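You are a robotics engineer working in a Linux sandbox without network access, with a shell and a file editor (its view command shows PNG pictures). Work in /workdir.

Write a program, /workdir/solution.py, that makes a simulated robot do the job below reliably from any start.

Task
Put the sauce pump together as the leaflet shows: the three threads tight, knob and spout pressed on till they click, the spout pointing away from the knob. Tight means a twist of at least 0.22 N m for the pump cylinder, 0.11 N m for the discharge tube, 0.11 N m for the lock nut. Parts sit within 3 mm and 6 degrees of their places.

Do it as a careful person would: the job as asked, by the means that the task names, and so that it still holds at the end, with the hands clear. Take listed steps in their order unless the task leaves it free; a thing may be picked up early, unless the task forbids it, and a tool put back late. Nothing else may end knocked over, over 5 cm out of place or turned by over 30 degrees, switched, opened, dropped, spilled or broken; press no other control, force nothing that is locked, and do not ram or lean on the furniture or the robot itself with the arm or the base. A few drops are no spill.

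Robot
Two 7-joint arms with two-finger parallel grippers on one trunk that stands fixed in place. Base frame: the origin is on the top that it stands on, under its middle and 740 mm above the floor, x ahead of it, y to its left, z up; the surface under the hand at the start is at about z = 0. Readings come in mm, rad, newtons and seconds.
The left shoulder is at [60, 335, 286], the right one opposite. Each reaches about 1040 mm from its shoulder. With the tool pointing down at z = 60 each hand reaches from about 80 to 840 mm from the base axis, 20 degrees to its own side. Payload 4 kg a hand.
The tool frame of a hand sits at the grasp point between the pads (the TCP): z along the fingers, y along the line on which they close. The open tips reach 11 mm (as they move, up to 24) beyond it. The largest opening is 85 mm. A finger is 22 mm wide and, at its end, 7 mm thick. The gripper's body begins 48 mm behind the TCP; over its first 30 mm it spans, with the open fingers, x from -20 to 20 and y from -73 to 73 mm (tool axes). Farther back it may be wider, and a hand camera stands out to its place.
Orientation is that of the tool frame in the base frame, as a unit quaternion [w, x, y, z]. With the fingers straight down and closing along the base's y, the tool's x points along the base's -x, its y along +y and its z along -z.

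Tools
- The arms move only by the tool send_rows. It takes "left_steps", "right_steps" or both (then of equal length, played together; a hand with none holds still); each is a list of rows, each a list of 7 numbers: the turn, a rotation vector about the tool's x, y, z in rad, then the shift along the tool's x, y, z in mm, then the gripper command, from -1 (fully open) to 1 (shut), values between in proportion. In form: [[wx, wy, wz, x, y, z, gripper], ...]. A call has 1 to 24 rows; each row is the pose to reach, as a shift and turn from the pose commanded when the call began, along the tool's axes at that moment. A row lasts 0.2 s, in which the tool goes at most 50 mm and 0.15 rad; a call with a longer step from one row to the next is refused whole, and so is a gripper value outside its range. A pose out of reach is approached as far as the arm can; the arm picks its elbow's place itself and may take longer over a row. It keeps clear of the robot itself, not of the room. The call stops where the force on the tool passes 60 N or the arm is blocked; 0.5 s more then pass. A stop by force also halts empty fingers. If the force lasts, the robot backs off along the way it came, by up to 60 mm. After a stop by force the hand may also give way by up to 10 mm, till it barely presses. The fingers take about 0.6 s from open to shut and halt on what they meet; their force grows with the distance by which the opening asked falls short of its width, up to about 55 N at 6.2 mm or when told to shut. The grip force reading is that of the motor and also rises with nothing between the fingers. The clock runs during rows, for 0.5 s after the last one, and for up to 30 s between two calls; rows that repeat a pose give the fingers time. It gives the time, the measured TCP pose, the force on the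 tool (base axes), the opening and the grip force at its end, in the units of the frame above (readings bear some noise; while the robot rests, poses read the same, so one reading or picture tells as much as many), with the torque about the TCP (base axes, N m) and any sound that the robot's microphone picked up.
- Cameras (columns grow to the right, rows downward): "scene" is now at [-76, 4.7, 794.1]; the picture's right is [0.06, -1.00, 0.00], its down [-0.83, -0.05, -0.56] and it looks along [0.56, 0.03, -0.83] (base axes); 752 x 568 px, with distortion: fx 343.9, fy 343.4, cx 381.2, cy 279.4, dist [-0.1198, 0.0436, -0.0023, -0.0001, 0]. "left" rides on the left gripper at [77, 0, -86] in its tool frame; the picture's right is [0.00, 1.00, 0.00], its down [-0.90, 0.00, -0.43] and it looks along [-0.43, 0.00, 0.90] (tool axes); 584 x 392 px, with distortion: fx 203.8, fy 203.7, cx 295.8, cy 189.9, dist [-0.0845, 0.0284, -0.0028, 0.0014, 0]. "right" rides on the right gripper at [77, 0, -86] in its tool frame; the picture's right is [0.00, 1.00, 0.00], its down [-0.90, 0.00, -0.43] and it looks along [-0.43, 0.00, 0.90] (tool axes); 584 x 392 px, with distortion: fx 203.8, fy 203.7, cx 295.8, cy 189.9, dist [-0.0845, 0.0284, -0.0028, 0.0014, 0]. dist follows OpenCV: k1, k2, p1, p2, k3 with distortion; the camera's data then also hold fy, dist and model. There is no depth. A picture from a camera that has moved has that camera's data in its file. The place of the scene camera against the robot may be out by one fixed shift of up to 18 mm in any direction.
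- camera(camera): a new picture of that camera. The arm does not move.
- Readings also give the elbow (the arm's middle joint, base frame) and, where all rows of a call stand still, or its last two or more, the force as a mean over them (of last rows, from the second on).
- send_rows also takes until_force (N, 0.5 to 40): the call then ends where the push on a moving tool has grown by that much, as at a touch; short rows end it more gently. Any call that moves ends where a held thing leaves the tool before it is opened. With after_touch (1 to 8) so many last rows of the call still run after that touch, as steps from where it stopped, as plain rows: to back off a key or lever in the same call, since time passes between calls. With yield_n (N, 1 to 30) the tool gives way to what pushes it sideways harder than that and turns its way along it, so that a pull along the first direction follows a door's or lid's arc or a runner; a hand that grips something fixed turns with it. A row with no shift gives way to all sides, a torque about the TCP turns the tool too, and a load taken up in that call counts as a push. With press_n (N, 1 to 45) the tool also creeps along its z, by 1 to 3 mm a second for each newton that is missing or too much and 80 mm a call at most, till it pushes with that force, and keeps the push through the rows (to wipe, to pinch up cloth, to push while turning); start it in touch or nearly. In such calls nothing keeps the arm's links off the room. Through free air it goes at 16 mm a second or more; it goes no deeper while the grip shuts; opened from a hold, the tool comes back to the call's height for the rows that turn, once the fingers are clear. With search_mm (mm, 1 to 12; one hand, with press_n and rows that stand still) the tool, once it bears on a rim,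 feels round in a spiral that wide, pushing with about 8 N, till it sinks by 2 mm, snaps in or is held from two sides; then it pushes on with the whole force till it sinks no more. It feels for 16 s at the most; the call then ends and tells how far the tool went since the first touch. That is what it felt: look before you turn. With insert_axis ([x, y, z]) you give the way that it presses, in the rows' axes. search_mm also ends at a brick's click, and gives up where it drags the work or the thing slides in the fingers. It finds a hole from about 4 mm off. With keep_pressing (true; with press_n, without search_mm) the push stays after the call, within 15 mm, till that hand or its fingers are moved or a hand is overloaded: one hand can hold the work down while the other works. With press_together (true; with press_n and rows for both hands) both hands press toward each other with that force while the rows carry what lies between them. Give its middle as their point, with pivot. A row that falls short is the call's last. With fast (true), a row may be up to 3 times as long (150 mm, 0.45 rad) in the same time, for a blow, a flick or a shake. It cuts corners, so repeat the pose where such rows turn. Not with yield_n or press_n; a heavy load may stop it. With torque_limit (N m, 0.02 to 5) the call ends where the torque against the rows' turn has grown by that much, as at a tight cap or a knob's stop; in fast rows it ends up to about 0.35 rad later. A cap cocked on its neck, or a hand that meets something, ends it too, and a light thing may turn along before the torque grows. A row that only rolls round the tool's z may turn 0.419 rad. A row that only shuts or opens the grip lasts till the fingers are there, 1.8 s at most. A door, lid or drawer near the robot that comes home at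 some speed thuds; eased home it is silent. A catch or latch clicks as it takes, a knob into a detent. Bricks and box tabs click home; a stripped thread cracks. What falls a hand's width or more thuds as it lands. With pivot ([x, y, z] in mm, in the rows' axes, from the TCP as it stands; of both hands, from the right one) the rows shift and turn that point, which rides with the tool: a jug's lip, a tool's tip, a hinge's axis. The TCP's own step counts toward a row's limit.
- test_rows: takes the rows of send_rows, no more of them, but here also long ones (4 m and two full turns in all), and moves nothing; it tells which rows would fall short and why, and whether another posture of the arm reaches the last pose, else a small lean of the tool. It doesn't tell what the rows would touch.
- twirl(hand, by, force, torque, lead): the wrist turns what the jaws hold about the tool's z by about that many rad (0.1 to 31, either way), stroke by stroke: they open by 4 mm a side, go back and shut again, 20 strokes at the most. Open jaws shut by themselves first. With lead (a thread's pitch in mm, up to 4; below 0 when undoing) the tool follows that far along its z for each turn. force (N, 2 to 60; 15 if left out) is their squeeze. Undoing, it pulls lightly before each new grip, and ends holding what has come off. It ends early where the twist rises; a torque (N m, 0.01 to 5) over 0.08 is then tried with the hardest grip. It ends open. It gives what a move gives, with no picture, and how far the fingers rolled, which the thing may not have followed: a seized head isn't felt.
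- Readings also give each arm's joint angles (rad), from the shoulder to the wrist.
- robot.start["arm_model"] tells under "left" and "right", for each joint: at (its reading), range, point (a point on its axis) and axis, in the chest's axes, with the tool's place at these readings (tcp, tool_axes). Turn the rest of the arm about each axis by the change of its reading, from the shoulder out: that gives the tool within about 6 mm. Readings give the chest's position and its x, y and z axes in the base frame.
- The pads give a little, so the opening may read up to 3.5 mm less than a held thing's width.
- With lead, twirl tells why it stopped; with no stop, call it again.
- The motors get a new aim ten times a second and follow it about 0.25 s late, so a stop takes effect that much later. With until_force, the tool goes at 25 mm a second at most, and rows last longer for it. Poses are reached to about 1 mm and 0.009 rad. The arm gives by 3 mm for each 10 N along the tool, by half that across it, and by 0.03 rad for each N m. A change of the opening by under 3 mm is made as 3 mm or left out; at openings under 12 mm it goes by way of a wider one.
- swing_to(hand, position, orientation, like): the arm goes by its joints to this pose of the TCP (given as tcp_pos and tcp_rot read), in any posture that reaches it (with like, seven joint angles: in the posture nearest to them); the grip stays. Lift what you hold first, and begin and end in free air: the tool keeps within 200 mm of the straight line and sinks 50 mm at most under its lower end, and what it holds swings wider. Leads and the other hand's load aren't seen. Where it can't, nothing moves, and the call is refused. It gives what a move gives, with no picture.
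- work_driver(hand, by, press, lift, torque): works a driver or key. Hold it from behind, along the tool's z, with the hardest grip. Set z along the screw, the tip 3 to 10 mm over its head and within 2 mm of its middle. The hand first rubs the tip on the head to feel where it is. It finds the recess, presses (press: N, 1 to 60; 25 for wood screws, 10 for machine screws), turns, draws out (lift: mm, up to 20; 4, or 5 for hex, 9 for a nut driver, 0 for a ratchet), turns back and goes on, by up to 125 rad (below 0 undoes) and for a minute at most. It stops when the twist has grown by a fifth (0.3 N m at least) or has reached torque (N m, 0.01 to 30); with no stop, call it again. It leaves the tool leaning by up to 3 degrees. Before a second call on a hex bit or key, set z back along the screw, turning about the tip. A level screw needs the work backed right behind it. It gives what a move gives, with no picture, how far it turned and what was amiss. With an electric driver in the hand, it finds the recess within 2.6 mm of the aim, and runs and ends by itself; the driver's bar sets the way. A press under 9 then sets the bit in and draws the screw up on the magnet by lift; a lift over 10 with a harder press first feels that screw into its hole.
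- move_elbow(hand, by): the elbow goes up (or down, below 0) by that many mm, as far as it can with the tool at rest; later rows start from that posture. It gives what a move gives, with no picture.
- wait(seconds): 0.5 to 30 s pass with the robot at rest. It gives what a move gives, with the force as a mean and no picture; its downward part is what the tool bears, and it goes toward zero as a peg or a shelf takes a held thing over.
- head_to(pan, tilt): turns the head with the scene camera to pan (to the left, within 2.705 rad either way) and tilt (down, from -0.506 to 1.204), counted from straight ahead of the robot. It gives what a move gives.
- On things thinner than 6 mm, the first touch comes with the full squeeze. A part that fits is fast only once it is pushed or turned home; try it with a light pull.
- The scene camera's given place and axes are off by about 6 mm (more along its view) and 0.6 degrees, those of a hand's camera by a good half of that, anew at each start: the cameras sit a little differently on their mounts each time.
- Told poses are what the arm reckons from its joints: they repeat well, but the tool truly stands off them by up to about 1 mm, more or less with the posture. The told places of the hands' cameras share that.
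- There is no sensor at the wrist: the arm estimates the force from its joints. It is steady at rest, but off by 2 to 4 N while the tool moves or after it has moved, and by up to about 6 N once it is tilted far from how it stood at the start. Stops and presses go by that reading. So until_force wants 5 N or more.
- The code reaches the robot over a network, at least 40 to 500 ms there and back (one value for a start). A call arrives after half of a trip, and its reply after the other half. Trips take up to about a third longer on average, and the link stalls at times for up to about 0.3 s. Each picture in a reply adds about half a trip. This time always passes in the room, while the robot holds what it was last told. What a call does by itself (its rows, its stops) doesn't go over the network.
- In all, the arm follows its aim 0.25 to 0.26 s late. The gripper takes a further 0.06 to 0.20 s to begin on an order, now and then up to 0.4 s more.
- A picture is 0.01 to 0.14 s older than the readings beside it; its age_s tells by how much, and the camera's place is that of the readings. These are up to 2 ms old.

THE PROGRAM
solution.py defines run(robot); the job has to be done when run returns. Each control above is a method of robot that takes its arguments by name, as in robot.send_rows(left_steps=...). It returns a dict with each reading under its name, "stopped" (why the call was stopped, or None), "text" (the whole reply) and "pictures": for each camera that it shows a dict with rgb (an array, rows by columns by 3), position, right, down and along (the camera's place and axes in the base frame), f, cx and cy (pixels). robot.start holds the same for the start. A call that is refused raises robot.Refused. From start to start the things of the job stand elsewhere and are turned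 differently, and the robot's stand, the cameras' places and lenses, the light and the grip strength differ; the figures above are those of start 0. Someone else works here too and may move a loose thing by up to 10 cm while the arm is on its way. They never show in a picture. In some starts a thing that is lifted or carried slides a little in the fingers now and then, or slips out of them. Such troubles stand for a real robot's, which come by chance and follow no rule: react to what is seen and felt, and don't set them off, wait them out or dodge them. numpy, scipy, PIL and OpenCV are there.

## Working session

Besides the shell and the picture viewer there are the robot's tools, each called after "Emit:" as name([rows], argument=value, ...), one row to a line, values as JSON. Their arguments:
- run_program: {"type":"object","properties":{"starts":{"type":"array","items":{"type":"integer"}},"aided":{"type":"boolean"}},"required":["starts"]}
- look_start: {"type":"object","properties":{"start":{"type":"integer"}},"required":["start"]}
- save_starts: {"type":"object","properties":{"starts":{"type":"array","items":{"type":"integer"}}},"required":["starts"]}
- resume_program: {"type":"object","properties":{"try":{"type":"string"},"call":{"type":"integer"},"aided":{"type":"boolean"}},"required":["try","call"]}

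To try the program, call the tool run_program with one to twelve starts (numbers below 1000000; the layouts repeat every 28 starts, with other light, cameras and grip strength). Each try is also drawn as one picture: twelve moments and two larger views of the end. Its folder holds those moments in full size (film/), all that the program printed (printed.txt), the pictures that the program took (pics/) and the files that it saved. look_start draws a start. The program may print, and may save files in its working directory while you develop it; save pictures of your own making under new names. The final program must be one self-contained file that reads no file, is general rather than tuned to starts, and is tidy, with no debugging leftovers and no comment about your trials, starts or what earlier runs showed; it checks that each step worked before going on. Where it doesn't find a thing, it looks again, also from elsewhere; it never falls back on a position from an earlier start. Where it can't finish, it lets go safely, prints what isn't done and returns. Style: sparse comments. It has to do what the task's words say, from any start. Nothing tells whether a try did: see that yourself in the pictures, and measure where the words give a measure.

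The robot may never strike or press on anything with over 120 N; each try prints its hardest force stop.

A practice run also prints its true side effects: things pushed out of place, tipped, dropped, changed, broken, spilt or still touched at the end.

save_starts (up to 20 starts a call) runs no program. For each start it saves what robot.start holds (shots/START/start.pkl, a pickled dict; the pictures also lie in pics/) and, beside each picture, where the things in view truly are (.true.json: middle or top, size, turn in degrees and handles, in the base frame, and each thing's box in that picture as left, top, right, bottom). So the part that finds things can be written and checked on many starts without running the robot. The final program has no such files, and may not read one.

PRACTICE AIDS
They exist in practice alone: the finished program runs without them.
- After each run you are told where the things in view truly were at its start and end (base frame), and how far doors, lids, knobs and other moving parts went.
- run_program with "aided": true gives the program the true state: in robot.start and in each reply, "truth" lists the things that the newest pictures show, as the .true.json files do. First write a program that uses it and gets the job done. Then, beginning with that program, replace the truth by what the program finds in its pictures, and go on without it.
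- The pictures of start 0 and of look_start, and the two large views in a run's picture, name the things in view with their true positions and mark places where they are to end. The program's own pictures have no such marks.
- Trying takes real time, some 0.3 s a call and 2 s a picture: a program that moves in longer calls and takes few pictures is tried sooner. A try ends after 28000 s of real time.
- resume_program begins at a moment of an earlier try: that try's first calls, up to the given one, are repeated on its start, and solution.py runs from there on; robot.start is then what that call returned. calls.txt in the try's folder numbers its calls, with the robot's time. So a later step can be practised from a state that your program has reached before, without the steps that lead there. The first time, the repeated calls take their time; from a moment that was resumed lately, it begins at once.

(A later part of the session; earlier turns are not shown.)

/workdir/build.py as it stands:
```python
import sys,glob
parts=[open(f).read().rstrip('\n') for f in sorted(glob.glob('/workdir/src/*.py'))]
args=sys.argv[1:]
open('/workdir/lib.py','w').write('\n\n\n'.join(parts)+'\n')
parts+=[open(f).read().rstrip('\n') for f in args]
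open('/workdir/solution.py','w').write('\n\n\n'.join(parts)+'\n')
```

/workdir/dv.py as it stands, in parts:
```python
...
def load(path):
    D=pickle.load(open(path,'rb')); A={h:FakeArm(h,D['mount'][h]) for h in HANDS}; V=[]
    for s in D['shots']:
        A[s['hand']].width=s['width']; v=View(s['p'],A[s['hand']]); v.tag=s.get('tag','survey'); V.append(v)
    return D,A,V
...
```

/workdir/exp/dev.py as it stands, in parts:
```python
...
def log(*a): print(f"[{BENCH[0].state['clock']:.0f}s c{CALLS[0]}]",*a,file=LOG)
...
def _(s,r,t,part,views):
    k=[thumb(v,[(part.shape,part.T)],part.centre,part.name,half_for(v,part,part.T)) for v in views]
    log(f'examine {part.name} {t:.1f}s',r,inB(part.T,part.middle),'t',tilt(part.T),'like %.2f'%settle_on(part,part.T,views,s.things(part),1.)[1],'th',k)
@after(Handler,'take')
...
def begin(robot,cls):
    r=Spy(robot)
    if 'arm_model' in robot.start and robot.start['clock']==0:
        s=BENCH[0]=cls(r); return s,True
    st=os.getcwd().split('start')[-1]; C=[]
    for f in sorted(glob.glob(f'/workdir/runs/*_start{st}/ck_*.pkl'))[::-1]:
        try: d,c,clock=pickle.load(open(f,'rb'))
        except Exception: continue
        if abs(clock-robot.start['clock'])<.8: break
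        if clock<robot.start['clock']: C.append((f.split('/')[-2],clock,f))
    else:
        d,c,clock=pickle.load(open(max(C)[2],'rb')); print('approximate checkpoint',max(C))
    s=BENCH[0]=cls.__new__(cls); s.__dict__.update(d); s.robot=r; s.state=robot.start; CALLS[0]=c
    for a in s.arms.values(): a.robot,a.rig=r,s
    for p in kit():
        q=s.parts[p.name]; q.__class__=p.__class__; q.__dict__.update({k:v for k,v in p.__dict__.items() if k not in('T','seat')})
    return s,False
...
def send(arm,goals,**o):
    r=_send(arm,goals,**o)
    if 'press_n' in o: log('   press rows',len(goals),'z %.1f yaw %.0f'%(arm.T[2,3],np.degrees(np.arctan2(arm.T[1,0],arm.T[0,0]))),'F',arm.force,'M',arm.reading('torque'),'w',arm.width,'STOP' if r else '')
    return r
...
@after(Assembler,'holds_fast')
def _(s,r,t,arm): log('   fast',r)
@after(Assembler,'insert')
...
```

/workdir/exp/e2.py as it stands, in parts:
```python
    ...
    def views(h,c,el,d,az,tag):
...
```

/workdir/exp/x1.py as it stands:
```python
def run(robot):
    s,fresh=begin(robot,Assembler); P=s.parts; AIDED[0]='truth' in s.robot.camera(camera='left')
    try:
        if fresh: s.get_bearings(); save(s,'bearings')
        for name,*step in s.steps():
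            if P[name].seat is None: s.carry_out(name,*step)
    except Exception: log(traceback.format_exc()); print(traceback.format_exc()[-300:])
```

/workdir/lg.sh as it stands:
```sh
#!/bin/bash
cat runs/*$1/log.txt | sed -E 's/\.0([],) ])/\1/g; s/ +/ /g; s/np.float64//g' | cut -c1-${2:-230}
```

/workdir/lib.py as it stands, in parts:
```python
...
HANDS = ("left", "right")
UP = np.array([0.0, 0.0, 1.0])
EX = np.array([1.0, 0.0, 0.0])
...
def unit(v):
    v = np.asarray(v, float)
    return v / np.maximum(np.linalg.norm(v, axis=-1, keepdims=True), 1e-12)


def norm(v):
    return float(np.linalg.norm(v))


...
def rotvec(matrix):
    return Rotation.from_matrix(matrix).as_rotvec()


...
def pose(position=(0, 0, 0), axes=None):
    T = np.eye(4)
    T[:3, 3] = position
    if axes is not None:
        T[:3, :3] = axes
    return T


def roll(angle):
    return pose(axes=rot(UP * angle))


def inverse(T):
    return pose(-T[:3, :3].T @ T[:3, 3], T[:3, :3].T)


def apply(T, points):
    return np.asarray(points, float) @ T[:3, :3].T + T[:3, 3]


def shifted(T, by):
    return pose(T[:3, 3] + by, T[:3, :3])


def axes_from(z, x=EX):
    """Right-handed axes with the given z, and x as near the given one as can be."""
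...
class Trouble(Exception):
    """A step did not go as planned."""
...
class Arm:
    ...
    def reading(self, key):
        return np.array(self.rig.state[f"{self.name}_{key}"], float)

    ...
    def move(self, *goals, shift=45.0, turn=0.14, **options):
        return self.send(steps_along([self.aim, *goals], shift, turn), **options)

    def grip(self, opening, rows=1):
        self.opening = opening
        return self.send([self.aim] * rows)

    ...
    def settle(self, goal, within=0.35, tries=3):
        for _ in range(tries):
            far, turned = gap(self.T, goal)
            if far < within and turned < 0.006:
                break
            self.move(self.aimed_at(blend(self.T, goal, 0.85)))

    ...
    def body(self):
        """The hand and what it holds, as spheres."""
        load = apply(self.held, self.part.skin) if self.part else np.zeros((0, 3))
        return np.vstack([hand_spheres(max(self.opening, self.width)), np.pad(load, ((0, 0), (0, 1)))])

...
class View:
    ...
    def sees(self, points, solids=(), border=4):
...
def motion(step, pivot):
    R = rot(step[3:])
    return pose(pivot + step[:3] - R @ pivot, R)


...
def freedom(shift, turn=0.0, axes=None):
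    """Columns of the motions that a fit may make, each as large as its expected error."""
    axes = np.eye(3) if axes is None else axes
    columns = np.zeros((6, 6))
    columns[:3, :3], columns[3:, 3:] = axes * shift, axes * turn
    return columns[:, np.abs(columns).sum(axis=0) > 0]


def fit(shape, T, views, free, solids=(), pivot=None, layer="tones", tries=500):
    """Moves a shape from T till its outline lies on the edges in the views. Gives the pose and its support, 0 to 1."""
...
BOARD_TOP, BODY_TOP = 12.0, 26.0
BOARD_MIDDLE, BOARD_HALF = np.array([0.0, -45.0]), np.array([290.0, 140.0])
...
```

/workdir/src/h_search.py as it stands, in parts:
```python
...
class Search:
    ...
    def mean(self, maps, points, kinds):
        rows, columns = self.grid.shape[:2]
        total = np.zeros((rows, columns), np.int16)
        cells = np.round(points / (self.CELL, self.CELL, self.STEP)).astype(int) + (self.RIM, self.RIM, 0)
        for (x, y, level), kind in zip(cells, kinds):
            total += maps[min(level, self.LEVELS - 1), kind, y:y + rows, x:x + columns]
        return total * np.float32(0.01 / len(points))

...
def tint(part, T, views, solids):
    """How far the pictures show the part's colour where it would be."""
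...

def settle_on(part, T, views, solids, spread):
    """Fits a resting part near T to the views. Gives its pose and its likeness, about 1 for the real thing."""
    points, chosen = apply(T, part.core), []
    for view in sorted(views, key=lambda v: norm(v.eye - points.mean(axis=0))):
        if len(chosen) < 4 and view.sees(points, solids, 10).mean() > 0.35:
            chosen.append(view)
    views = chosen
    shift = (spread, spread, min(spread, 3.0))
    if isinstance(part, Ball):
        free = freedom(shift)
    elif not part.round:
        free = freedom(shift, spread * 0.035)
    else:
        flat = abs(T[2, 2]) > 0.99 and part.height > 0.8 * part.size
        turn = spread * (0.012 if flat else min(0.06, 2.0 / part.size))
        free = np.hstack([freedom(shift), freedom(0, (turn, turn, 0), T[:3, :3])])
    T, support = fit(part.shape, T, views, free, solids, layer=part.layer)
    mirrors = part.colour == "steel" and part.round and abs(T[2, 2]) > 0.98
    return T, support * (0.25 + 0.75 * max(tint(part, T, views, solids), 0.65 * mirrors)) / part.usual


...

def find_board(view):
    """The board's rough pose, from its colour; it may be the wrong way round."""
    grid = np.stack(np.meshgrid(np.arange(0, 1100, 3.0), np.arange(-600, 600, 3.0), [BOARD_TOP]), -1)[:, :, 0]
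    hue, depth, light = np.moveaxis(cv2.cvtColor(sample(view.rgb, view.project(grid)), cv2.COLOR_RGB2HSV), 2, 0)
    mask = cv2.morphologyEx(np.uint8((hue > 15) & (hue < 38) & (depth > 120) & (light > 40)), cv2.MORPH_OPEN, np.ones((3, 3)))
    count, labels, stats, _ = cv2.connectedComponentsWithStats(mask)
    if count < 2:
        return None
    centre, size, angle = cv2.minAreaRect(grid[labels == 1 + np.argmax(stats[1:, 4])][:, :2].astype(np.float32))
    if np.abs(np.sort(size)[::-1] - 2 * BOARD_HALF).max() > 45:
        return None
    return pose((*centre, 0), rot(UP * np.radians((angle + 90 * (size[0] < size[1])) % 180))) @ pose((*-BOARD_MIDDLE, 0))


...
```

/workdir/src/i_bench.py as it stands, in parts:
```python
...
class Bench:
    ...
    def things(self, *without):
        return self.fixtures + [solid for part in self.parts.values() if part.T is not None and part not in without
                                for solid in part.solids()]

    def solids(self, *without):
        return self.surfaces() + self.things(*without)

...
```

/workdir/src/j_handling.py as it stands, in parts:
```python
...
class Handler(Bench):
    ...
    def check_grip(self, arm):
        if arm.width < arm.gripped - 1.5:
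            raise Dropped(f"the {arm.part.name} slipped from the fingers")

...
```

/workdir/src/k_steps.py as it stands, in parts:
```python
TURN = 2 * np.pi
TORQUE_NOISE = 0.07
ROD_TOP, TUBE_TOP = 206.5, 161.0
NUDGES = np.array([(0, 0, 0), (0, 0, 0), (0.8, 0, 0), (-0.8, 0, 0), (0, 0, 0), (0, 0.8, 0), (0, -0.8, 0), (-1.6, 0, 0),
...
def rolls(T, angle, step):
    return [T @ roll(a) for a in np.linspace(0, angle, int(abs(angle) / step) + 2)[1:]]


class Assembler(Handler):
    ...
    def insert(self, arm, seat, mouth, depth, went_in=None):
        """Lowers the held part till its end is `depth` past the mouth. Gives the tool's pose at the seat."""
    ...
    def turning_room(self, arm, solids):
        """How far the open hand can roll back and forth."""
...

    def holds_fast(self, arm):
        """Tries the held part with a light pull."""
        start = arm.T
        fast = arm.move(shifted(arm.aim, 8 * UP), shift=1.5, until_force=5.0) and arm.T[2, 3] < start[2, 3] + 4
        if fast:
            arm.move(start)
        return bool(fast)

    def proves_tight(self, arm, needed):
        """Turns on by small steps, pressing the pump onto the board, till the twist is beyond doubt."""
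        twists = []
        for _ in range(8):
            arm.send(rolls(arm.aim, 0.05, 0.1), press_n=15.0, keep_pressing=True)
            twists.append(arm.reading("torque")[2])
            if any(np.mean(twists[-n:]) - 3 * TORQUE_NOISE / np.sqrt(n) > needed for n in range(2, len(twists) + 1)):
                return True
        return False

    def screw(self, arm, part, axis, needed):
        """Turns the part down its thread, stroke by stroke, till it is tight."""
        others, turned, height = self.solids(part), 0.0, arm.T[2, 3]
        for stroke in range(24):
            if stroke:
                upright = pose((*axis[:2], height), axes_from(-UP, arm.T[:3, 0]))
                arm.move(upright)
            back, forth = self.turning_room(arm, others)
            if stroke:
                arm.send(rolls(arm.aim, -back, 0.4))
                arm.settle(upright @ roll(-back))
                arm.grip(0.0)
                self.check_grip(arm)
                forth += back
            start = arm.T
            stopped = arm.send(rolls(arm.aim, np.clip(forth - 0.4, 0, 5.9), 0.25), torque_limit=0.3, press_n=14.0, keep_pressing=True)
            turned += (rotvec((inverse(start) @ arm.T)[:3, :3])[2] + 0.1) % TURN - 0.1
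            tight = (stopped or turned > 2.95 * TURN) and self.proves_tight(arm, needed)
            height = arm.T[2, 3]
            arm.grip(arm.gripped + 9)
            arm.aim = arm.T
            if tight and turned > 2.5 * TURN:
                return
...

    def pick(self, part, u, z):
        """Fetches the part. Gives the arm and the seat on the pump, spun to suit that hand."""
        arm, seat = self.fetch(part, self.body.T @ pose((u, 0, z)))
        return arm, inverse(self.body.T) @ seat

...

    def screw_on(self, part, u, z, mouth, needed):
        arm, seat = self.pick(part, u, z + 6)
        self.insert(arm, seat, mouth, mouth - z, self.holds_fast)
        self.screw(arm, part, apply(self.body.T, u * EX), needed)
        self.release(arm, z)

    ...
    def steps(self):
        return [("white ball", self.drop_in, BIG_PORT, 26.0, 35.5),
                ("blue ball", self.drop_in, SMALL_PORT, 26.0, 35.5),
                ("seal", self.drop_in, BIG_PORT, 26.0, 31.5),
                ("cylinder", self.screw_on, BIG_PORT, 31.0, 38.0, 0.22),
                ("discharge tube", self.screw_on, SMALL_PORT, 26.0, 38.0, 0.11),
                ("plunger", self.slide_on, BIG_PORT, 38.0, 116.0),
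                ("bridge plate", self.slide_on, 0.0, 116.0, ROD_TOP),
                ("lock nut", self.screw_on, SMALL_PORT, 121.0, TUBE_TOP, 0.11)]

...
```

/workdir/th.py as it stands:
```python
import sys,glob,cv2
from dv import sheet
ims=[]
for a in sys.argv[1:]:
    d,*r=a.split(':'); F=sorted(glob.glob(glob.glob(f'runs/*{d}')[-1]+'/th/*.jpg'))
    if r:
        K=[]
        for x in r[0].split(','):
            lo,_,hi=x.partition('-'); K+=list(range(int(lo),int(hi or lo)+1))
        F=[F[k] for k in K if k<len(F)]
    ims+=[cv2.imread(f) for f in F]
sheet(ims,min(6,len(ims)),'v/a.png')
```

```bash
cd /workdir && ./lg.sh 034_start8 230
```

```text
[497s c212] plan discharge tube 1.0s right to [-132. 54. 12.] t0 w 23.4 pitch 60 tool tilt 23 -> 60 from [-85.7 82.1 22.9] t 83.3
[508s c217] examine discharge tube 0.2s True [-85.9 83.1 23.6] t 83.7 like 0.94 th [0, 1]
[517s c221] taken discharge tube width 23.5/23.4 now 23.5 grip 41.3
[521s c223] held discharge tube 0.42 d [ 0.24 0.97 -0.28] [-0.1 -0. -0.2] end [-70.96 1.03 58.18] th 2
[529s c227] plan discharge tube 0.2s right final w 23.4 pitch 0 tool tilt 0 -> 0 from [-132. 54. 79.5] t 0.0
[540s c233] examine discharge tube 0.2s True [-133.1 53. 79.5] t 0.2 like 0.89 th [3, 4]
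[550s c237] taken discharge tube width 23.5/23.4 now 23.5 grip 32.2
[565s c243] held discharge tube 0.52 d [ 1.13 0.75 -0.55] [ 0.1 -0.5 0. ] end [ 0.25 0.6 98.1 ] th 5
[565s c243] pump 0.3s 0.56 [-2.5 -7.3 0. ] -10.2 [6, 7]
[574s c248] down: end [38.2 0.3 32.9] F [-1.6 0.6 2.2] STOP [('rge tube', [35.7, -14.8, 99.8], -44, 0, [32, 167])]
[576s c249] fast False
[585s c256] down: end [38.4 -0.3 32.9] F [-2. 0.4 1.1] STOP [('rge tube', [35.7, -14.8, 99.8], -44, 0, [32, 167])]
[588s c258] fast True
[591s c259] press rows 5 z 130.9 yaw -112 F [-5.1 -3.4 13.2] M [-0.23 -0.01 0.12] w 23.5 
[622s c267] press rows 24 z 129.5 yaw -107 F [-3.5 -2. 15.3] M [0.18 0.18 0.1 ] w 24.1 
[649s c275] press rows 24 z 128.1 yaw -95 F [-0.5 -2.2 14.5] M [-0.18 0.19 0.01] w 23.5 
[678s c283] press rows 24 z 125.6 yaw -90 F [-1.5 -2.5 12.2] M [-0.23 0.16 0.04] w 23.5 
[679s c284] press rows 1 z 125.6 yaw -92 F [-2.7 -3.2 14.7] M [-0.12 0.13 0.13] w 23.5 
[680s c285] press rows 1 z 125.6 yaw -95 F [-2.5 -3.8 15.1] M [-0.11 0.11 0.14] w 23.5 
[681s c286] press rows 1 z 125.6 yaw -98 F [-2. -3. 15.] M [-0.17 0.17 0.1 ] w 23.5 
[682s c287] press rows 1 z 125.6 yaw -101 F [-2.2 -3.4 15. ] M [-0.16 0.2 0.06] w 23.5 
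[684s c288] press rows 1 z 125.5 yaw -104 F [-2. -3.1 14.6] M [-0.21 0.25 0.14] w 23.5 
[685s c289] press rows 1 z 125.5 yaw -106 F [-2.3 -3.4 14.4] M [-0.13 0.05 0.11] w 23.5 
[686s c290] press rows 1 z 125.5 yaw -109 F [-1.7 -0.7 14.4] M [-0.22 0.04 0.16] w 23.5 
[688s c291] press rows 1 z 125.4 yaw -112 F [-2.7 -1.8 16.2] M [-0.39 0. 0.14] w 23.5 
[703s c299] press rows 24 z 124.8 yaw -126 F [ 0.2 -1.1 0.6] M [-0.06 -0.12 -0.24] w 24.1 STOP
[704s c300] press rows 1 z 124.9 yaw -129 F [-1.1 -3. 11.3] M [0.03 0.11 0.13] w 24.1 
[706s c301] press rows 1 z 124.7 yaw -132 F [-1.4 -4.8 15.5] M [ 0.08 -0.01 0.09] w 23.5 
[707s c302] press rows 1 z 124.4 yaw -135 F [-2. -4. 13.9] M [ 0.04 -0.08 0.12] w 23.5 
[708s c303] press rows 1 z 124.2 yaw -137 F [-1.4 -3. 15.6] M [ 0.18 -0.25 0.3 ] w 23.5 
[710s c304] press rows 1 z 123.9 yaw -140 F [-1.2 -3.3 13.3] M [ 0.33 -0.26 0.25] w 23.5 
[714s c308] [('rge tube', [35, -15.5, 93.8], -59, 0, [26, 161]), ('ump body', [-1.8, -8.5, 24.8], 124, 0, [12, 38])]
[714s c308] === checkpoint discharge tube
[714s c308] plan plunger 0.1s right final w 7.8 pitch 0 tool tilt 0 -> 0 from [-270. 93.3 96.8] t 0.1
[733s c315] examine plunger 0.1s True [-270. 93. 95.2] t 0.2 like 1.47 th [8, 9]
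[740s c320] > send_rows {} stopped in row 4 (right hand): the held thing left the tool; 
[742s c320] ! take the plunger slipped from the fingers
[755s c329] search 1.1s 3 views; missing []
[755s c329] plan plunger 3.6s right to [-48. 54. 29.2] t94.5 w 7.8 pitch 90 tool tilt 23 -> 4 from [-270. 192.8 10.7] t 94.6
[770s c334] examine plunger 0.1s True [-269.8 193. 9.5] t 94.6 like 0.87 th [10, 11]
[781s c339] taken plunger width 8.1/7.8 now 8.1 grip 41.9
[785s c341] held plunger 0.42 d [-0.88 1.05 -0.61] [-0. -0.5 -0.1] end [59.5 0.79 20.5 ] th 12
[792s c345] plan plunger 0.5s right to [-132. 54. 12.] t0 w 7.8 pitch 45 tool tilt 50 -> 45 from [-132. 54. 22.6] t 94.5
[802s c351] examine plunger 0.6s False [-126.7 50.8 15. ] t 93.2 like 0.80 th [13, 14]
[802s c351] ! next_move no hand can take the plunger
[802s c351] ! next_move no hand can take the plunger
[802s c351] ! next_move no hand can take the plunger
[802s c351] ! next_move no hand can take the plunger
[802s c351] ! carry_out the plunger could not be mounted
[802s c351] Traceback (most recent call last):
 File "solution.py", line 1951, in run
 if P[name].seat is None: s.carry_out(name,*step)
 ~~~~~~~~~~~^^^^^^^^^^^^
 File "solution.py", line 1843, in g
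 try: r=f(s,*a,**k)
 ~^^^^^^^^^^
 File "solution.py", line 1801, in carry_out
 raise Trouble(f"the {name} could not be mounted")
<run_path>.Trouble: the plunger could not be mounted
```

```bash
cd /workdir && python3 th.py 034_start8:10-14
```

```text
(no output)
```

View /workdir/v/a.png

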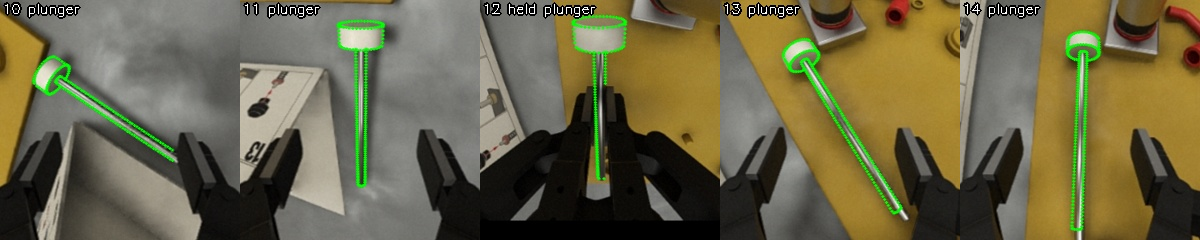

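```bash
cd /workdir && python3 - <<'E'
p='src/h_search.py'; s=open(p).read()
a=s.index('def settle_on('); b=s.index('def find_board(')
s=s[:a]+'''def hover(part, T, board):
    """How far the part's lowest point is over the board or the table."""
    points = apply(inverse(board) @ T, part.skin if not isinstance(part, Ball) else [part.middle])
    ground = BOARD_TOP * (np.abs(points[:, :2] - BOARD_MIDDLE) < BOARD_HALF - 2).all(axis=1)
    return (points[:, 2] - ground).min() - part.size * isinstance(part, Ball)


def settle_on(part, T, views, solids, spread, board):
    """Fits a resting part near T to the views. Gives its pose and its likeness, about 1 for the real thing."""
    points, chosen = apply(T, part.core), []
    for view in sorted(views, key=lambda v: norm(v.eye - points.mean(axis=0))):
        if len(chosen) < 4 and view.sees(points, solids, 10).mean() > 0.35:
            chosen.append(view)
    if isinstance(part, Ball):
        turns = np.zeros((6, 0))
    elif part.round:
        flat = abs(T[2, 2]) > 0.99 and part.height > 0.8 * part.size
        turn = spread * (0.012 if flat else min(0.06, 2.0 / part.size))
        turns = freedom(0, (turn, turn, 0), T[:3, :3])
    else:
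        turns = freedom(0, spread * 0.035)
    T, support = fit(part.shape, T, chosen, np.hstack([freedom((spread, spread, min(spread, 3.0))), turns]), solids, layer=part.layer)
    space = hover(part, T, board)
    if chosen and 0.8 < abs(space) and space < 4:
        sight = unit(sum(unit(view.eye - apply(T, part.middle)) for view in chosen))
        down = fit(part.shape, shifted(T, -space * sight / max(sight[2], 0.5)), chosen,
                   np.hstack([freedom((1.5, 1.5, 0.2)), 0.3 * turns]), solids, layer=part.layer, tries=200)
        T, support = down if space < -1.5 or down[1] > 0.88 * support else (T, support)
    mirrors = part.colour == "steel" and part.round and abs(T[2, 2]) > 0.98
    return T, support * (0.25 + 0.75 * max(tint(part, T, chosen, solids), 0.65 * mirrors)) / part.usual


def polish(part, found, views, solids, tries, board):
    """Tries the fit again from turned poses, for a part that leans on something."""
    rng = np.random.default_rng(2)
    for _ in range(tries):
        T = found[0]
        start = motion(np.r_[0, 0, 0, rng.normal(size=3) * min(0.4, 9 / part.size)], apply(T, part.middle)) @ T
        found = max(found, settle_on(part, start, views, solids, 3.5, board), key=lambda f: f[1])
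    return found


'''+s[b:]
open(p,'w').write(s)
import re
for p in ('src/i_bench.py','src/j_handling.py'):
    s=open(p).read()
    s=re.sub(r'(settle_on\([^\n]*?, \d\.\d)\)',r'\1, self.board)',s)
    s=re.sub(r'(polish\([^\n]*?, \d+)\)',r'\1, self.board)',s)
    open(p,'w').write(s)
p='exp/dev.py'; s=open(p).read(); s=s.replace("s.things(part),1.)","s.things(part),1.,s.board)"); open(p,'w').write(s)

p='src/k_steps.py'; s=open(p).read()
a=s.index('    def holds_fast('); b=s.index('    def pick(')
s=s[:a]+'''    def holds_fast(self, arm):
        """Tries the held part with a light pull."""
        arm.move(shifted(arm.aim, UP))
        rest, height, force = arm.aim, arm.T[2, 3], arm.force[2]
        arm.move(shifted(rest, 4 * UP), shift=1.5)
        pull = (force - arm.force[2] + 2.5 * (height + 4 - arm.T[2, 3])) / 2
        self.pulled = (force, arm.force[2], arm.T[2, 3] - height, pull)
        arm.move(shifted(rest, -UP), shift=1.5)
        return pull > 2.5

    def proves_tight(self, arm, needed):
        """Turns on by small steps, pressing the pump onto the board, till the twist is beyond doubt."""
        before = 0.0
        for _ in range(12):
            arm.send(rolls(arm.aim, 0.05, 0.1), press_n=15.0, keep_pressing=True)
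            twist = arm.reading("torque")[2]
            if (before + twist) / 2 > needed + 0.15:
                return True
            before = twist
        return False

    def screw(self, arm, part, axis, turns, needed):
        """Turns the part down its thread, stroke by stroke, till it is tight."""
        others, turned, height = self.solids(part), 0.0, arm.T[2, 3]
        for stroke in range(40):
            if stroke:
                upright = pose((*axis[:2], height), axes_from(-UP, arm.T[:3, 0]))
                arm.move(upright)
            back, forth = self.turning_room(arm, others)
            if stroke:
                arm.send(rolls(arm.aim, -back, 0.4))
                arm.settle(upright @ roll(-back))
                arm.grip(0.0)
                self.check_grip(arm)
                forth += back
            start, angle = arm.T, np.clip(forth - 0.3, 0, 5.9)
            stopped = arm.send(rolls(arm.aim, angle, 0.25), torque_limit=0.3, press_n=14.0, keep_pressing=True)
            turned += ((rotvec((inverse(start) @ arm.T)[:3, :3])[2] + 0.1) % TURN - 0.1) / TURN
            tight = turned > turns + (-0.1 if stopped else 0.1) and self.proves_tight(arm, needed)
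            height = arm.T[2, 3]
            arm.grip(arm.gripped + 9)
            arm.aim = arm.T
            if tight:
                return
            if turned > turns + 2.5:
                break
        raise Trouble(f"the {part.name} did not come tight")

'''+s[b:]
s=s.replace('''    def screw_on(self, part, u, z, mouth, needed):
        arm, seat = self.pick(part, u, z + 6)
        self.insert(arm, seat, mouth, mouth - z, self.holds_fast)
        self.screw(arm, part, apply(self.body.T, u * EX), needed)
''','''    def screw_on(self, part, u, z, mouth, turns, needed):
        arm, seat = self.pick(part, u, z + 6)
        self.insert(arm, seat, mouth, mouth - z, self.holds_fast)
        self.screw(arm, part, apply(self.body.T, u * EX), turns, needed)
''')
s=s.replace("38.0, 0.22)","38.0, 3, 0.22)").replace("38.0, 0.11)","38.0, 4, 0.11)").replace("TUBE_TOP, 0.11)","TUBE_TOP, 2, 0.11)").replace("TORQUE_NOISE = 0.07\n","")
open(p,'w').write(s)
p='exp/dev.py'; s=open(p).read(); s=s.replace("log('   fast',r)","log('   fast',r,np.array(s.pulled))"); open(p,'w').write(s)
E
grep -n "settle_on(\|polish(" src/i_bench.py src/j_handling.py | cut -c1-170; python3 build.py exp/dev.py exp/x1.py
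```

```text
src/i_bench.py:107:            T, likeness = settle_on(part, self.board @ part.home, views, POSTS, 1.0, self.board)
src/i_bench.py:128:        finds = [(*settle_on(part, T, views, known, 3.5, self.board), part) for part in missing for T in maps.proposals(part, 4)]
src/i_bench.py:134:                T, likeness = polish(part, (T, likeness), views, known, 8, self.board)
src/i_bench.py:173:                if clear and settle_on(part, part.T, clear, others, 2.0, self.board)[1] < 0.4:
src/j_handling.py:99:        found = settle_on(part, before, views, others, 3.0, self.board)
src/j_handling.py:105:            for T, likeness in (settle_on(part, T, views, others, 3.0, self.board) for T in rivals):
src/j_handling.py:108:            found = polish(part, found, views, others, 12, self.board)
src/j_handling.py:110:        part.T = settle_on(part, found[0], views, others, 1.0, self.board)[0] if found[1] > ALIKE else None
```

Emit:
resume_program(try="034_start8", call=308, aided=true)

```text
start 8: the program ran to its end; ended at 898 s after 69 calls; force stops 0; side effects: none; picture: runs/035_start8/film.png
truly, at the start (base frame, mm): large valve ball middle [386.0, 27.0, 20.0], turned 72.0 degrees; cylinder seal middle [651.0, -28.0, 23.0], turned 135.0 degrees; plunger middle [610.0, -267.0, 96.0], turned 67.0 degrees; bridge plate middle [435.0, 230.0, 24.0], turned 135.0 degrees; guide bush middle [642.0, 41.0, 20.0], turned -141.0 degrees; gauging collar middle [752.0, -108.0, 22.0], turned 135.0 degrees; gauging collar middle [706.0, -154.0, 22.0], turned 135.0 degrees; return spring middle [358.0, -1.0, 37.0], turned 37.0 degrees; spring washer middle [516.0, 106.0, 24.0], turned 135.0 degrees; pump cylinder middle [772.0, -51.0,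 33.0], turned -140.0 degrees; discharge tube middle [487.0, -130.0, 23.0], turned -84.0 degrees; lock nut middle [385.0, 156.0, 18.0], turned -30.0 degrees; pump knob middle [274.0, 277.0, 16.0], turned -16.0 degrees; pump spout middle [553.0, 14.0, 21.0], turned 164.0 degrees; sauce pump leaflet middle [318.0, -220.0, 133.0], turned 140.0 degrees; pump body middle [484.0, -10.0, 25.0], turned 135.0 degrees
truly, at the end (base frame, mm): cylinder seal middle [507.0, -25.0, 28.0], turned 107.0 degrees; plunger middle [610.0, -267.0, 96.0], turned 67.0 degrees; bridge plate middle [435.0, 230.0, 24.0], turned 135.0 degrees; guide bush middle [642.0, 42.0, 20.0], turned -141.0 degrees; gauging collar middle [752.0, -108.0, 22.0], turned 135.0 degrees; gauging collar middle [706.0, -154.0, 22.0], turned 135.0 degrees; return spring middle [358.0, -1.0, 37.0], turned 37.0 degrees; spring washer middle [517.0, 107.0, 24.0], turned 135.0 degrees; pump cylinder middle [506.0, -25.0, 73.0], turned 168.0 degrees; discharge tube middle [471.0, 27.0, 94.0], turned -60.0 degrees; lock nut middle [385.0, 156.0, 18.0], turned -30.0 degrees; pump knob middle [274.0, 277.0, 16.0], turned -16.0 degrees; pump spout middle [553.0, 14.0, 21.0], turned 164.0 degrees; pump body middle [493.0, -5.0, 25.0], turned 124.0 degrees; pump drying board middle [517.0, 22.0, 13.0], turned 135.0 degrees; sauce pump leaflet middle [318.0, -220.0, 133.0], turned 140.0 degrees
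approximate checkpoint ('032_start8', 569.2, '/workdir/runs/032_start8/ck_248.pkl')
the discharge tube slipped from the fingers
^^^^^^^^
  File "solution.py", line 1626, in look_for_dropped
    self.locate(part, near * (1, 1, 0))
    ~~~~~~~~~~~^^^^^^^^^^^^^^^^^^^^^^^^
  File "solution.py", line 1363, in locate
    raise Trouble(f"the {part.name} is not to be found")
<run_path>.Trouble: the discharge tube is not to be found
```

```bash
cd /workdir && ./lg.sh 035_start8 230 | head -90
```

```text
[748s c262] search 1.8s 3 views; missing ['discharge tube']
[778s c275] > swing_to {'hand': 'right'} 
[816s c289] search 5.5s 10 views; missing ['discharge tube']
[853s c301] > swing_to {'hand': 'right'} 
[897s c317] search 5.1s 9 views; missing ['discharge tube']
[897s c317] ! carry_out the discharge tube is not to be found
[897s c317] Traceback (most recent call last):
 File "solution.py", line 1807, in carry_out
 self.set_aside(arm)
 ~~~~~~~~~~~~~~^^^^^
 File "solution.py", line 1619, in set_aside
 self.put_down(arm, places[costs.argmin()][0])
 ~~~~~~~~~~~~~^^^^^^^^^^^^^^^^^^^^^^^^^^^^^^^^
 File "solution.py", line 1583, in put_down
 self.check_grip(arm)
 ~~~~~~~~~~~~~~~^^^^^
 File "solution.py", line 1553, in check_grip
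 raise Dropped(f"the {arm.part.name} slipped from the fingers")
<run_path>.Dropped: the discharge tube slipped from the fingers

During handling of the above exception, another exception occurred:

Traceback (most recent call last):
 File "solution.py", line 1964, in run
 if P[name].seat is None: s.carry_out(name,*step)
 ~~~~~~~~~~~^^^^^^^^^^^^
 File "solution.py", line 1856, in g
 try: r=f(s,*a,**k)
 ~^^^^^^^^^^
 File "solution.py", line 1811, in carry_out
 self.look_for_dropped(next(arm for arm in self.arms.values() if arm.part))
 ~~~~~~~~~~~~~~~~~~~~~^^^^^^^^^^^^^^^^^^^^^^^^^^^^^^^^^^^^^^^^^^^^^^^^^^^^^
 File "solution.py", line 1626, in look_for_dropped
 self.locate(part, near * (1, 1, 0))
 ~~~~~~~~~~~^^^^^^^^^^^^^^^^^^^^^^^^
 File "solution.py", line 1363, in locate
 raise Trouble(f"the {part.name} is not to be found")
<run_path>.Trouble: the discharge tube is not to be found
```

```bash
cd /workdir && python3 - <<'E'
p='exp/dev.py'; s=open(p).read()
a=s.index("    for f in sorted(glob.glob(f'/workdir/runs/*_start{st}/ck_*.pkl'))[::-1]:"); b=s.index("    s=BENCH[0]=cls.__new__")
s=s[:a]+'''    for f in sorted(glob.glob(f'/workdir/runs/*_start{st}/ck_*.pkl'))[::-1][:60]:
        try: d,c,clock=pickle.load(open(f,'rb'))
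        except Exception: continue
        C.append((abs(clock-robot.start['clock'])+sum(norm(np.subtract(d['state'][h+'_tcp_pos'],robot.start[h+'_tcp_pos'])) for h in HANDS),f))
    d,c,clock=pickle.load(open(min(C)[1],'rb')); print('checkpoint',min(C))
'''+s[b:]
open(p,'w').write(s)
E
python3 build.py exp/dev.py exp/x1.py
```

```text
(no output)
```

Emit:
resume_program(try="034_start8", call=308, aided=true)

```text
start 8: the program ran to its end; ended at 2428 s after 740 calls; force stops 0; side effects: sp plunger is still touched; picture: runs/036_start8/film.png
truly, at the start (base frame, mm): large valve ball middle [386.0, 27.0, 20.0], turned 72.0 degrees; cylinder seal middle [651.0, -28.0, 23.0], turned 135.0 degrees; plunger middle [610.0, -267.0, 96.0], turned 67.0 degrees; bridge plate middle [435.0, 230.0, 24.0], turned 135.0 degrees; guide bush middle [642.0, 41.0, 20.0], turned -141.0 degrees; gauging collar middle [752.0, -108.0, 22.0], turned 135.0 degrees; gauging collar middle [706.0, -154.0, 22.0], turned 135.0 degrees; return spring middle [358.0, -1.0, 37.0], turned 37.0 degrees; spring washer middle [516.0, 106.0, 24.0], turned 135.0 degrees; pump cylinder middle [772.0, -51.0, 33.0], turned -140.0 degrees; discharge tube middle [487.0, -130.0, 23.0], turned -84.0 degrees; lock nut middle [385.0, 156.0, 18.0], turned -30.0 degrees; pump knob middle [274.0, 277.0, 16.0], turned -16.0 degrees; pump spout middle [553.0, 14.0, 21.0], turned 164.0 degrees; sauce pump leaflet middle [318.0, -220.0, 133.0], turned 140.0 degrees; pump body middle [484.0, -10.0, 25.0], turned 135.0 degrees
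truly, at the end (base frame, mm): cylinder seal middle [506.0, -24.0, 28.0], turned 107.0 degrees; plunger middle [503.0, -23.0, 202.0], turned 67.0 degrees; bridge plate middle [435.0, 230.0, 24.0], turned 135.0 degrees; guide bush middle [642.0, 42.0, 20.0], turned -141.0 degrees; gauging collar middle [752.0, -108.0, 22.0], turned 135.0 degrees; gauging collar middle [706.0, -153.0, 22.0], turned 135.0 degrees; return spring middle [358.0, -1.0, 37.0], turned 37.0 degrees; spring washer middle [516.0, 107.0, 24.0], turned 135.0 degrees; pump cylinder middle [505.0, -24.0, 73.0], turned 168.0 degrees; discharge tube middle [471.0, 27.0, 94.0], turned -60.0 degrees; lock nut middle [385.0, 156.0, 18.0], turned -30.0 degrees; pump knob middle [274.0, 277.0, 16.0], turned -16.0 degrees; pump spout middle [553.0, 15.0, 21.0], turned 164.0 degrees; pump body middle [492.0, -4.0, 25.0], turned 124.0 degrees; pump drying board middle [516.0, 22.0, 13.0], turned 135.0 degrees; sauce pump leaflet middle [318.0, -220.0, 133.0], turned 140.0 degrees
checkpoint (5.9806975801127615, '/workdir/runs/034_start8/ck_308.pkl')
the plunger would not go into its place
the plunger would not go into its place
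the plunger would not go into its place
the plunger would not go into its place
the plunger would not go into its place
me,*step)
                             ~~~~~~~~~~~^^^^^^^^^^^^
  File "solution.py", line 1856, in g
    try: r=f(s,*a,**k)
           ~^^^^^^^^^^
  File "solution.py", line 1814, in carry_out
    raise Trouble(f"the {name} could not be mounted")
<run_path>.Trouble: the plunger could not be mounted
```

```bash
cd /workdir && ./lg.sh 036_start8 230 | grep -v "^ \|^Trace" | head -90
```

```text
[711s c309] plan plunger 0.1s right final w 7.8 pitch 0 tool tilt 0 -> 0 from [-270. 93.3 96.8] t 0.1
[728s c316] examine plunger 0.1s True [-269.9 92.7 96.1] t 0.3 like 1.45 th [0, 1]
[739s c322] taken plunger width 8.1/7.8 now 8.1 grip 42.0
[748s c326] held plunger 0.56 d [-0.3 0.9 -0.38] [ 0.1 -0. -0. ] end [ -0.73 0.33 163.88] th 2
[748s c326] pump 0.4s 0.68 [-1.4 -9.2 0.2] -11.3 [3, 4]
[764s c334] down: end [-23.7 -0.7 49.4] F [-0.3 0.5 2.7] STOP [('plunger', [-25.1, -4.9, 133.8], 55, 0, [50, 218])]
[784s c342] down: end [-25.1 0.2 49.4] F [0.2 0.9 3.4] STOP [('plunger', [-25.1, -3.5, 133.8], 56, 1, [49, 219])]
[803s c350] down: end [-23.3 -1.7 49.3] F [0.8 0.3 2.9] STOP [('plunger', [-24.4, -5.6, 133.8], 55, 0, [50, 219])]
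[821s c357] down: end [-25.6 0.6 49.4] F [0.6 0.9 2.5] STOP [('plunger', [-25.1, -3.5, 133.8], 55, 0, [50, 219])]
[834s c362] held plunger 0.58 d [ 0.39 0.03 -0.11] [0.1 0.4 0. ] end [ 0.3 0.23 163.77] th 5
[834s c362] pump 0.3s 0.67 [-1.3 -9.1 0.3] -11.4 [6, 7]
[848s c367] down: end [-23.8 -1.3 49.3] F [ 0.4 -0.3 2.8] STOP [('plunger', [-24.4, -4.2, 133.8], 54, 0, [50, 219])]
[867s c375] down: end [-23.2 -0.1 49.2] F [-0.4 0.5 1.3] STOP [('plunger', [-24.4, -4.2, 133.8], 54, 0, [50, 219])]
[887s c383] down: end [-23.8 0.7 49.5] F [ 2.1 -0.2 1.8] STOP [('plunger', [-24.4, -4.2, 133.8], 54, 1, [49, 219])]
[906s c391] down: end [-24.3 1.2 49.4] F [0.7 1.9 4. ] STOP [('plunger', [-25.1, -3.5, 133.8], 54, 0, [50, 219])]
[920s c396] held plunger 0.57 d [ 0.27 0.08 -0.19] [-0. 0.4 0. ] end [ 1.11 0.33 163.58] th 8
[920s c396] pump 0.4s 0.67 [-1.4 -9. 0.3] -11.5 [9, 10]
[936s c404] down: end [-22.7 -1.1 49.6] F [-0.2 -0.4 1.4] STOP [('plunger', [-23.7, -4.9, 133.8], 49, 1, [49, 219])]
[956s c412] down: end [-24. -2.2 49.5] F [-0.4 0.3 2.2] STOP [('plunger', [-25.1, -4.9, 133.8], 49, 1, [49, 219])]
[975s c420] down: end [-24.2 1. 49.7] F [-0.2 0.1 3.9] STOP [('plunger', [-24.4, -2.8, 133.8], 48, 0, [49, 219])]
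[995s c428] down: end [-24.4 0.6 49.7] F [0. 0.5 3.4] STOP [('plunger', [-24.4, -4.2, 133.8], 48, 0, [50, 219])]
[1008s c433] held plunger 0.57 d [ 0.15 0.07 -0.08] [-0. 0.1 0. ] end [ 1.48 0.44 163.49] th 11
[1008s c433] pump 0.4s 0.68 [-1.4 -9.2 0.4] -11.4 [12, 13]
[1024s c441] down: end [-25.2 -1.1 51.7] F [-0.7 0.6 2.9] STOP [('plunger', [-25.8, -4.2, 133.8], 46, 0, [50, 219])]
[1040s c446] down: end [-25.8 -0.8 51.8] F [-0.6 1.9 1.5] STOP [('plunger', [-25.8, -4.2, 133.8], 46, 0, [50, 219])]
[1052s c453] down: end [-21.1 1.2 117.8] F [-1.3 0.8 1.5] STOP [('plunger', [-22.3, -3.5, 199.8], 46, 0, [116, 285])]
[1054s c454] ! insert the plunger would not go into its place
[1056s c456] held plunger 0.58 d [ 0.37 -0.13 -0.15] [0.1 0.4 0. ] end [ 2.5 0.16 163.33] th 14
[1064s c460] plan plunger 0.1s right final w 7.8 pitch 0 tool tilt 0 -> 0 from [-132. 54. 96.2] t 0.0
[1073s c465] examine plunger 0.2s True [-132.5 55.9 96.4] t 0.2 like 1.46 th [15, 16]
[1084s c471] taken plunger width 8.1/7.8 now 8.1 grip 41.9
[1093s c475] held plunger 0.58 d [-0.4 1.07 -0.35] [ 0.1 -0. 0. ] end [ -0.14 0.18 162.92] th 17
[1093s c475] pump 0.4s 0.67 [-1.4 -9. 0.3] -11.4 [18, 19]
[1110s c483] down: end [-22.8 -0.7 50. ] F [1.4 0.6 1.7] STOP [('plunger', [-24.4, -4.2, 133.8], 46, 0, [50, 218])]
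[1129s c491] down: end [-23.9 -2.2 49.9] F [-0.1 1. 2.6] STOP [('plunger', [-25.1, -3.5, 133.8], 46, 1, [49, 219])]
[1148s c499] down: end [-24.1 -0.1 50. ] F [-0.9 -1. 2.1] STOP [('plunger', [-25.1, -3.5, 133.8], 46, 1, [50, 219])]
[1168s c507] down: end [-25. 0.2 50. ] F [0. 0.7 2.3] STOP [('plunger', [-25.1, -3.5, 133.8], 46, 0, [50, 219])]
[1181s c512] held plunger 0.58 d [ 0.11 0.04 -0.12] [0. 0.2 0. ] end [ 0.21 0.2 162.8 ] th 20
[1181s c512] pump 0.4s 0.67 [-1.3 -9.1 0.5] -11.5 [21, 22]
[1198s c520] down: end [-23.2 -0.2 49.9] F [ 1.3 -0.3 2.6] STOP [('plunger', [-24.4, -4.2, 133.8], 46, 0, [50, 218])]
[1217s c528] down: end [-25.7 -0.5 49.9] F [-0.3 1.7 0.4] STOP [('plunger', [-25.8, -4.2, 133.8], 46, 1, [50, 219])]
[1234s c534] down: end [-23.6 -0.4 49.7] F [0. 0.9 1.5] STOP [('plunger', [-23.7, -3.5, 133.8], 46, 0, [49, 219])]
[1254s c542] down: end [-24.8 1.1 49.8] F [-0.4 1.8 2.7] STOP [('plunger', [-25.1, -3.5, 133.8], 45, 0, [50, 219])]
[1267s c547] held plunger 0.57 d [ 0.55 0.05 -0.04] [-0. 0.5 0. ] end [ 1.55 0.3 162.76] th 23
[1267s c547] pump 0.4s 0.67 [-1.2 -9.1 0.5] -11.4 [24, 25]
[1284s c555] down: end [-22. -1.4 49.8] F [-0.5 -0.3 4.1] STOP [('plunger', [-23.7, -4.9, 133.8], 46, 1, [49, 219])]
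[1303s c563] down: end [-23.6 -1.5 51.7] F [0.2 0.8 1.9] STOP [('plunger', [-25.1, -4.9, 133.8], 45, 0, [50, 219])]
[1322s c571] down: end [-24.2 0.7 51.6] F [ 0.4 -0.5 2.9] STOP [('plunger', [-24.4, -2.8, 133.8], 45, 0, [50, 219])]
[1342s c579] down: end [-22.9 -0.6 51.6] F [-0.8 0.1 1.6] STOP [('plunger', [-23.7, -3.5, 133.8], 45, 0, [50, 219])]
[1355s c584] held plunger 0.57 d [-0.01 0.13 0.01] [-0.1 -0. 0. ] end [ 1.51 0.53 162.77] th 26
[1355s c584] pump 0.4s 0.67 [-1.1 -9.1 0.4] -11.5 [27, 28]
[1370s c591] down: end [-25. -0.7 51.5] F [-0.1 1.4 3. ] STOP [('plunger', [-25.1, -3.5, 133.8], 45, 0, [50, 218])]
[1390s c599] down: end [-24.9 -1.3 51.7] F [-0.7 1.4 1.9] STOP [('plunger', [-25.8, -4.2, 133.8], 45, 0, [50, 218])]
[1409s c607] down: end [-23.9 -0.2 51.6] F [0.8 1.4 2.3] STOP [('plunger', [-23.7, -3.5, 133.8], 45, 0, [50, 219])]
[1414s c608] ! insert the plunger would not go into its place
[1417s c610] held plunger 0.58 d [ 0.2 -0.04 0.16] [-0. 0.1 -0. ] end [ 1.81 0.49 162.92] th 29
[1425s c614] plan plunger 0.1s right final w 7.8 pitch 0 tool tilt 0 -> 0 from [-132. 54. 96.2] t 0.0
[1434s c619] examine plunger 0.2s True [-131.9 54. 95.6] t 0.1 like 1.38 th [30, 31]
[1442s c623] taken plunger width 8.1/7.8 now 8.1 grip 42.0
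[1450s c627] held plunger 0.58 d [-0.46 0.75 -0.62] [0.2 0.1 0. ] end [ 0.15 0.3 164.1 ] th 32
[1450s c627] pump 0.3s 0.67 [-1.1 -9.1 0.3] -11.5 [33, 34]
[1468s c635] down: end [-24.2 0.1 49.3] F [1.3 1. 2.1] STOP [('plunger', [-24.4, -4.2, 133.8], 67, 0, [50, 219])]
[1487s c643] down: end [-24.2 -0.1 49.1] F [1.5 0. 3.2] STOP [('plunger', [-24.4, -4.2, 133.8], 67, 0, [50, 218])]
[1507s c651] down: end [-24.1 -1.3 49.2] F [-1.3 0. 3.1] STOP [('plunger', [-23.7, -4.9, 133.8], 67, 1, [49, 219])]
[1526s c659] down: end [-25. -0.2 53.8] F [0.3 0.8 2.4] STOP [('plunger', [-25.1, -3.5, 133.8], 68, 0, [50, 218])]
[1539s c664] held plunger 0.56 d [ 0.56 0.15 -0.05] [0.1 0.6 0. ] end [ 1.67 0.29 164.05] th 35
[1539s c664] pump 0.4s 0.67 [-1.2 -9.1 0.3] -11.4 [36, 37]
[1556s c672] down: end [-23.6 -0.4 54.2] F [-0.3 0.5 3.6] STOP [('plunger', [-24.4, -4.2, 133.8], 68, 1, [49, 219])]
[1575s c680] down: end [-26.3 -0.2 54.1] F [-0.4 1.5 2.9] STOP [('plunger', [-25.1, -3.5, 133.8], 67, 0, [50, 219])]
[1594s c688] down: end [-22.8 0.2 53.9] F [-0.2 -0.2 4.1] STOP [('plunger', [-23.7, -3.5, 133.8], 68, 1, [50, 219])]
[1609s c693] down: end [-25.7 1. 54.1] F [1.1 0.9 3.6] STOP [('plunger', [-25.1, -3.5, 133.8], 68, 0, [50, 219])]
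[1622s c698] held plunger 0.53 d [1.97 0.05 0. ] [0. 2. 0.] end [ 6.52 0.31 163.96] th 38
[1622s c698] pump 0.4s 0.67 [-1.1 -8.9 0.3] -11.5 [39, 40]
[1637s c706] down: end [-23. -0.6 57.9] F [-0.3 -0.8 4.2] STOP [('plunger', [-23.7, -3.5, 133.8], 68, 1, [49, 219])]
[1652s c711] down: end [-24.1 -1.8 57.7] F [0.5 1. 2.5] STOP [('plunger', [-25.1, -4.9, 133.8], 68, 1, [49, 219])]
[1670s c719] down: end [-24.4 2. 57.6] F [0.1 0.9 3. ] STOP [('plunger', [-23.7, -3.5, 133.8], 68, 1, [50, 219])]
[1689s c727] down: end [-22.9 -1.7 57.9] F [0.5 1.1 3. ] STOP [('plunger', [-23.7, -3.5, 133.8], 68, 1, [49, 219])]
[1702s c732] held plunger 0.55 d [ 1. -0.31 -0.02] [ 0.2 1.1 -0. ] end [ 9.08 -0.27 163.85] th 41
[1702s c732] pump 0.4s 0.68 [-0.9 -9. 0.2] -11.3 [42, 43]
[1713s c739] ! insert the plunger would not go into its place
[1716s c741] held plunger 0.58 d [-1.2 0.2 0.05] [-0.2 -0.9 0. ] end [ 6.52 0.21 163.99] th 44
[1723s c745] plan plunger 0.2s right final w 7.8 pitch 0 tool tilt 0 -> 0 from [-132. 54. 96.2] t 0.0
[1732s c750] examine plunger 0.2s False [-133.4 60.3 95.6] t 0.2 like 1.37 th [45, 46]
[1732s c750] plan plunger 0.2s right final w 7.8 pitch 0 tool tilt 0 -> 0 from [-133.4 60.3 95.6] t 0.2
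[1742s c755] examine plunger 0.2s True [-133.5 60. 95.8] t 0.2 like 1.47 th [47, 48]
[1751s c759] taken plunger width 8.1/7.8 now 8.1 grip 41.9
[1760s c763] held plunger 0.58 d [ 0.13 0.78 -0.29] [ 0.2 0.4 -0. ] end [ 0.82 0.29 163.82] th 49
[1760s c763] pump 0.4s 0.66 [-1. -9. 0.2] -11.4 [50, 51]
[1776s c771] down: end [-24.2 -0.1 51.7] F [0.2 0.1 3. ] STOP [('plunger', [-24.4, -4.2, 133.8], 68, 0, [50, 219])]
[1792s c776] down: end [-24.5 -0. 51.8] F [0.8 1. 4.1] STOP [('plunger', [-24.4, -4.2, 133.8], 68, 0, [50, 219])]
```

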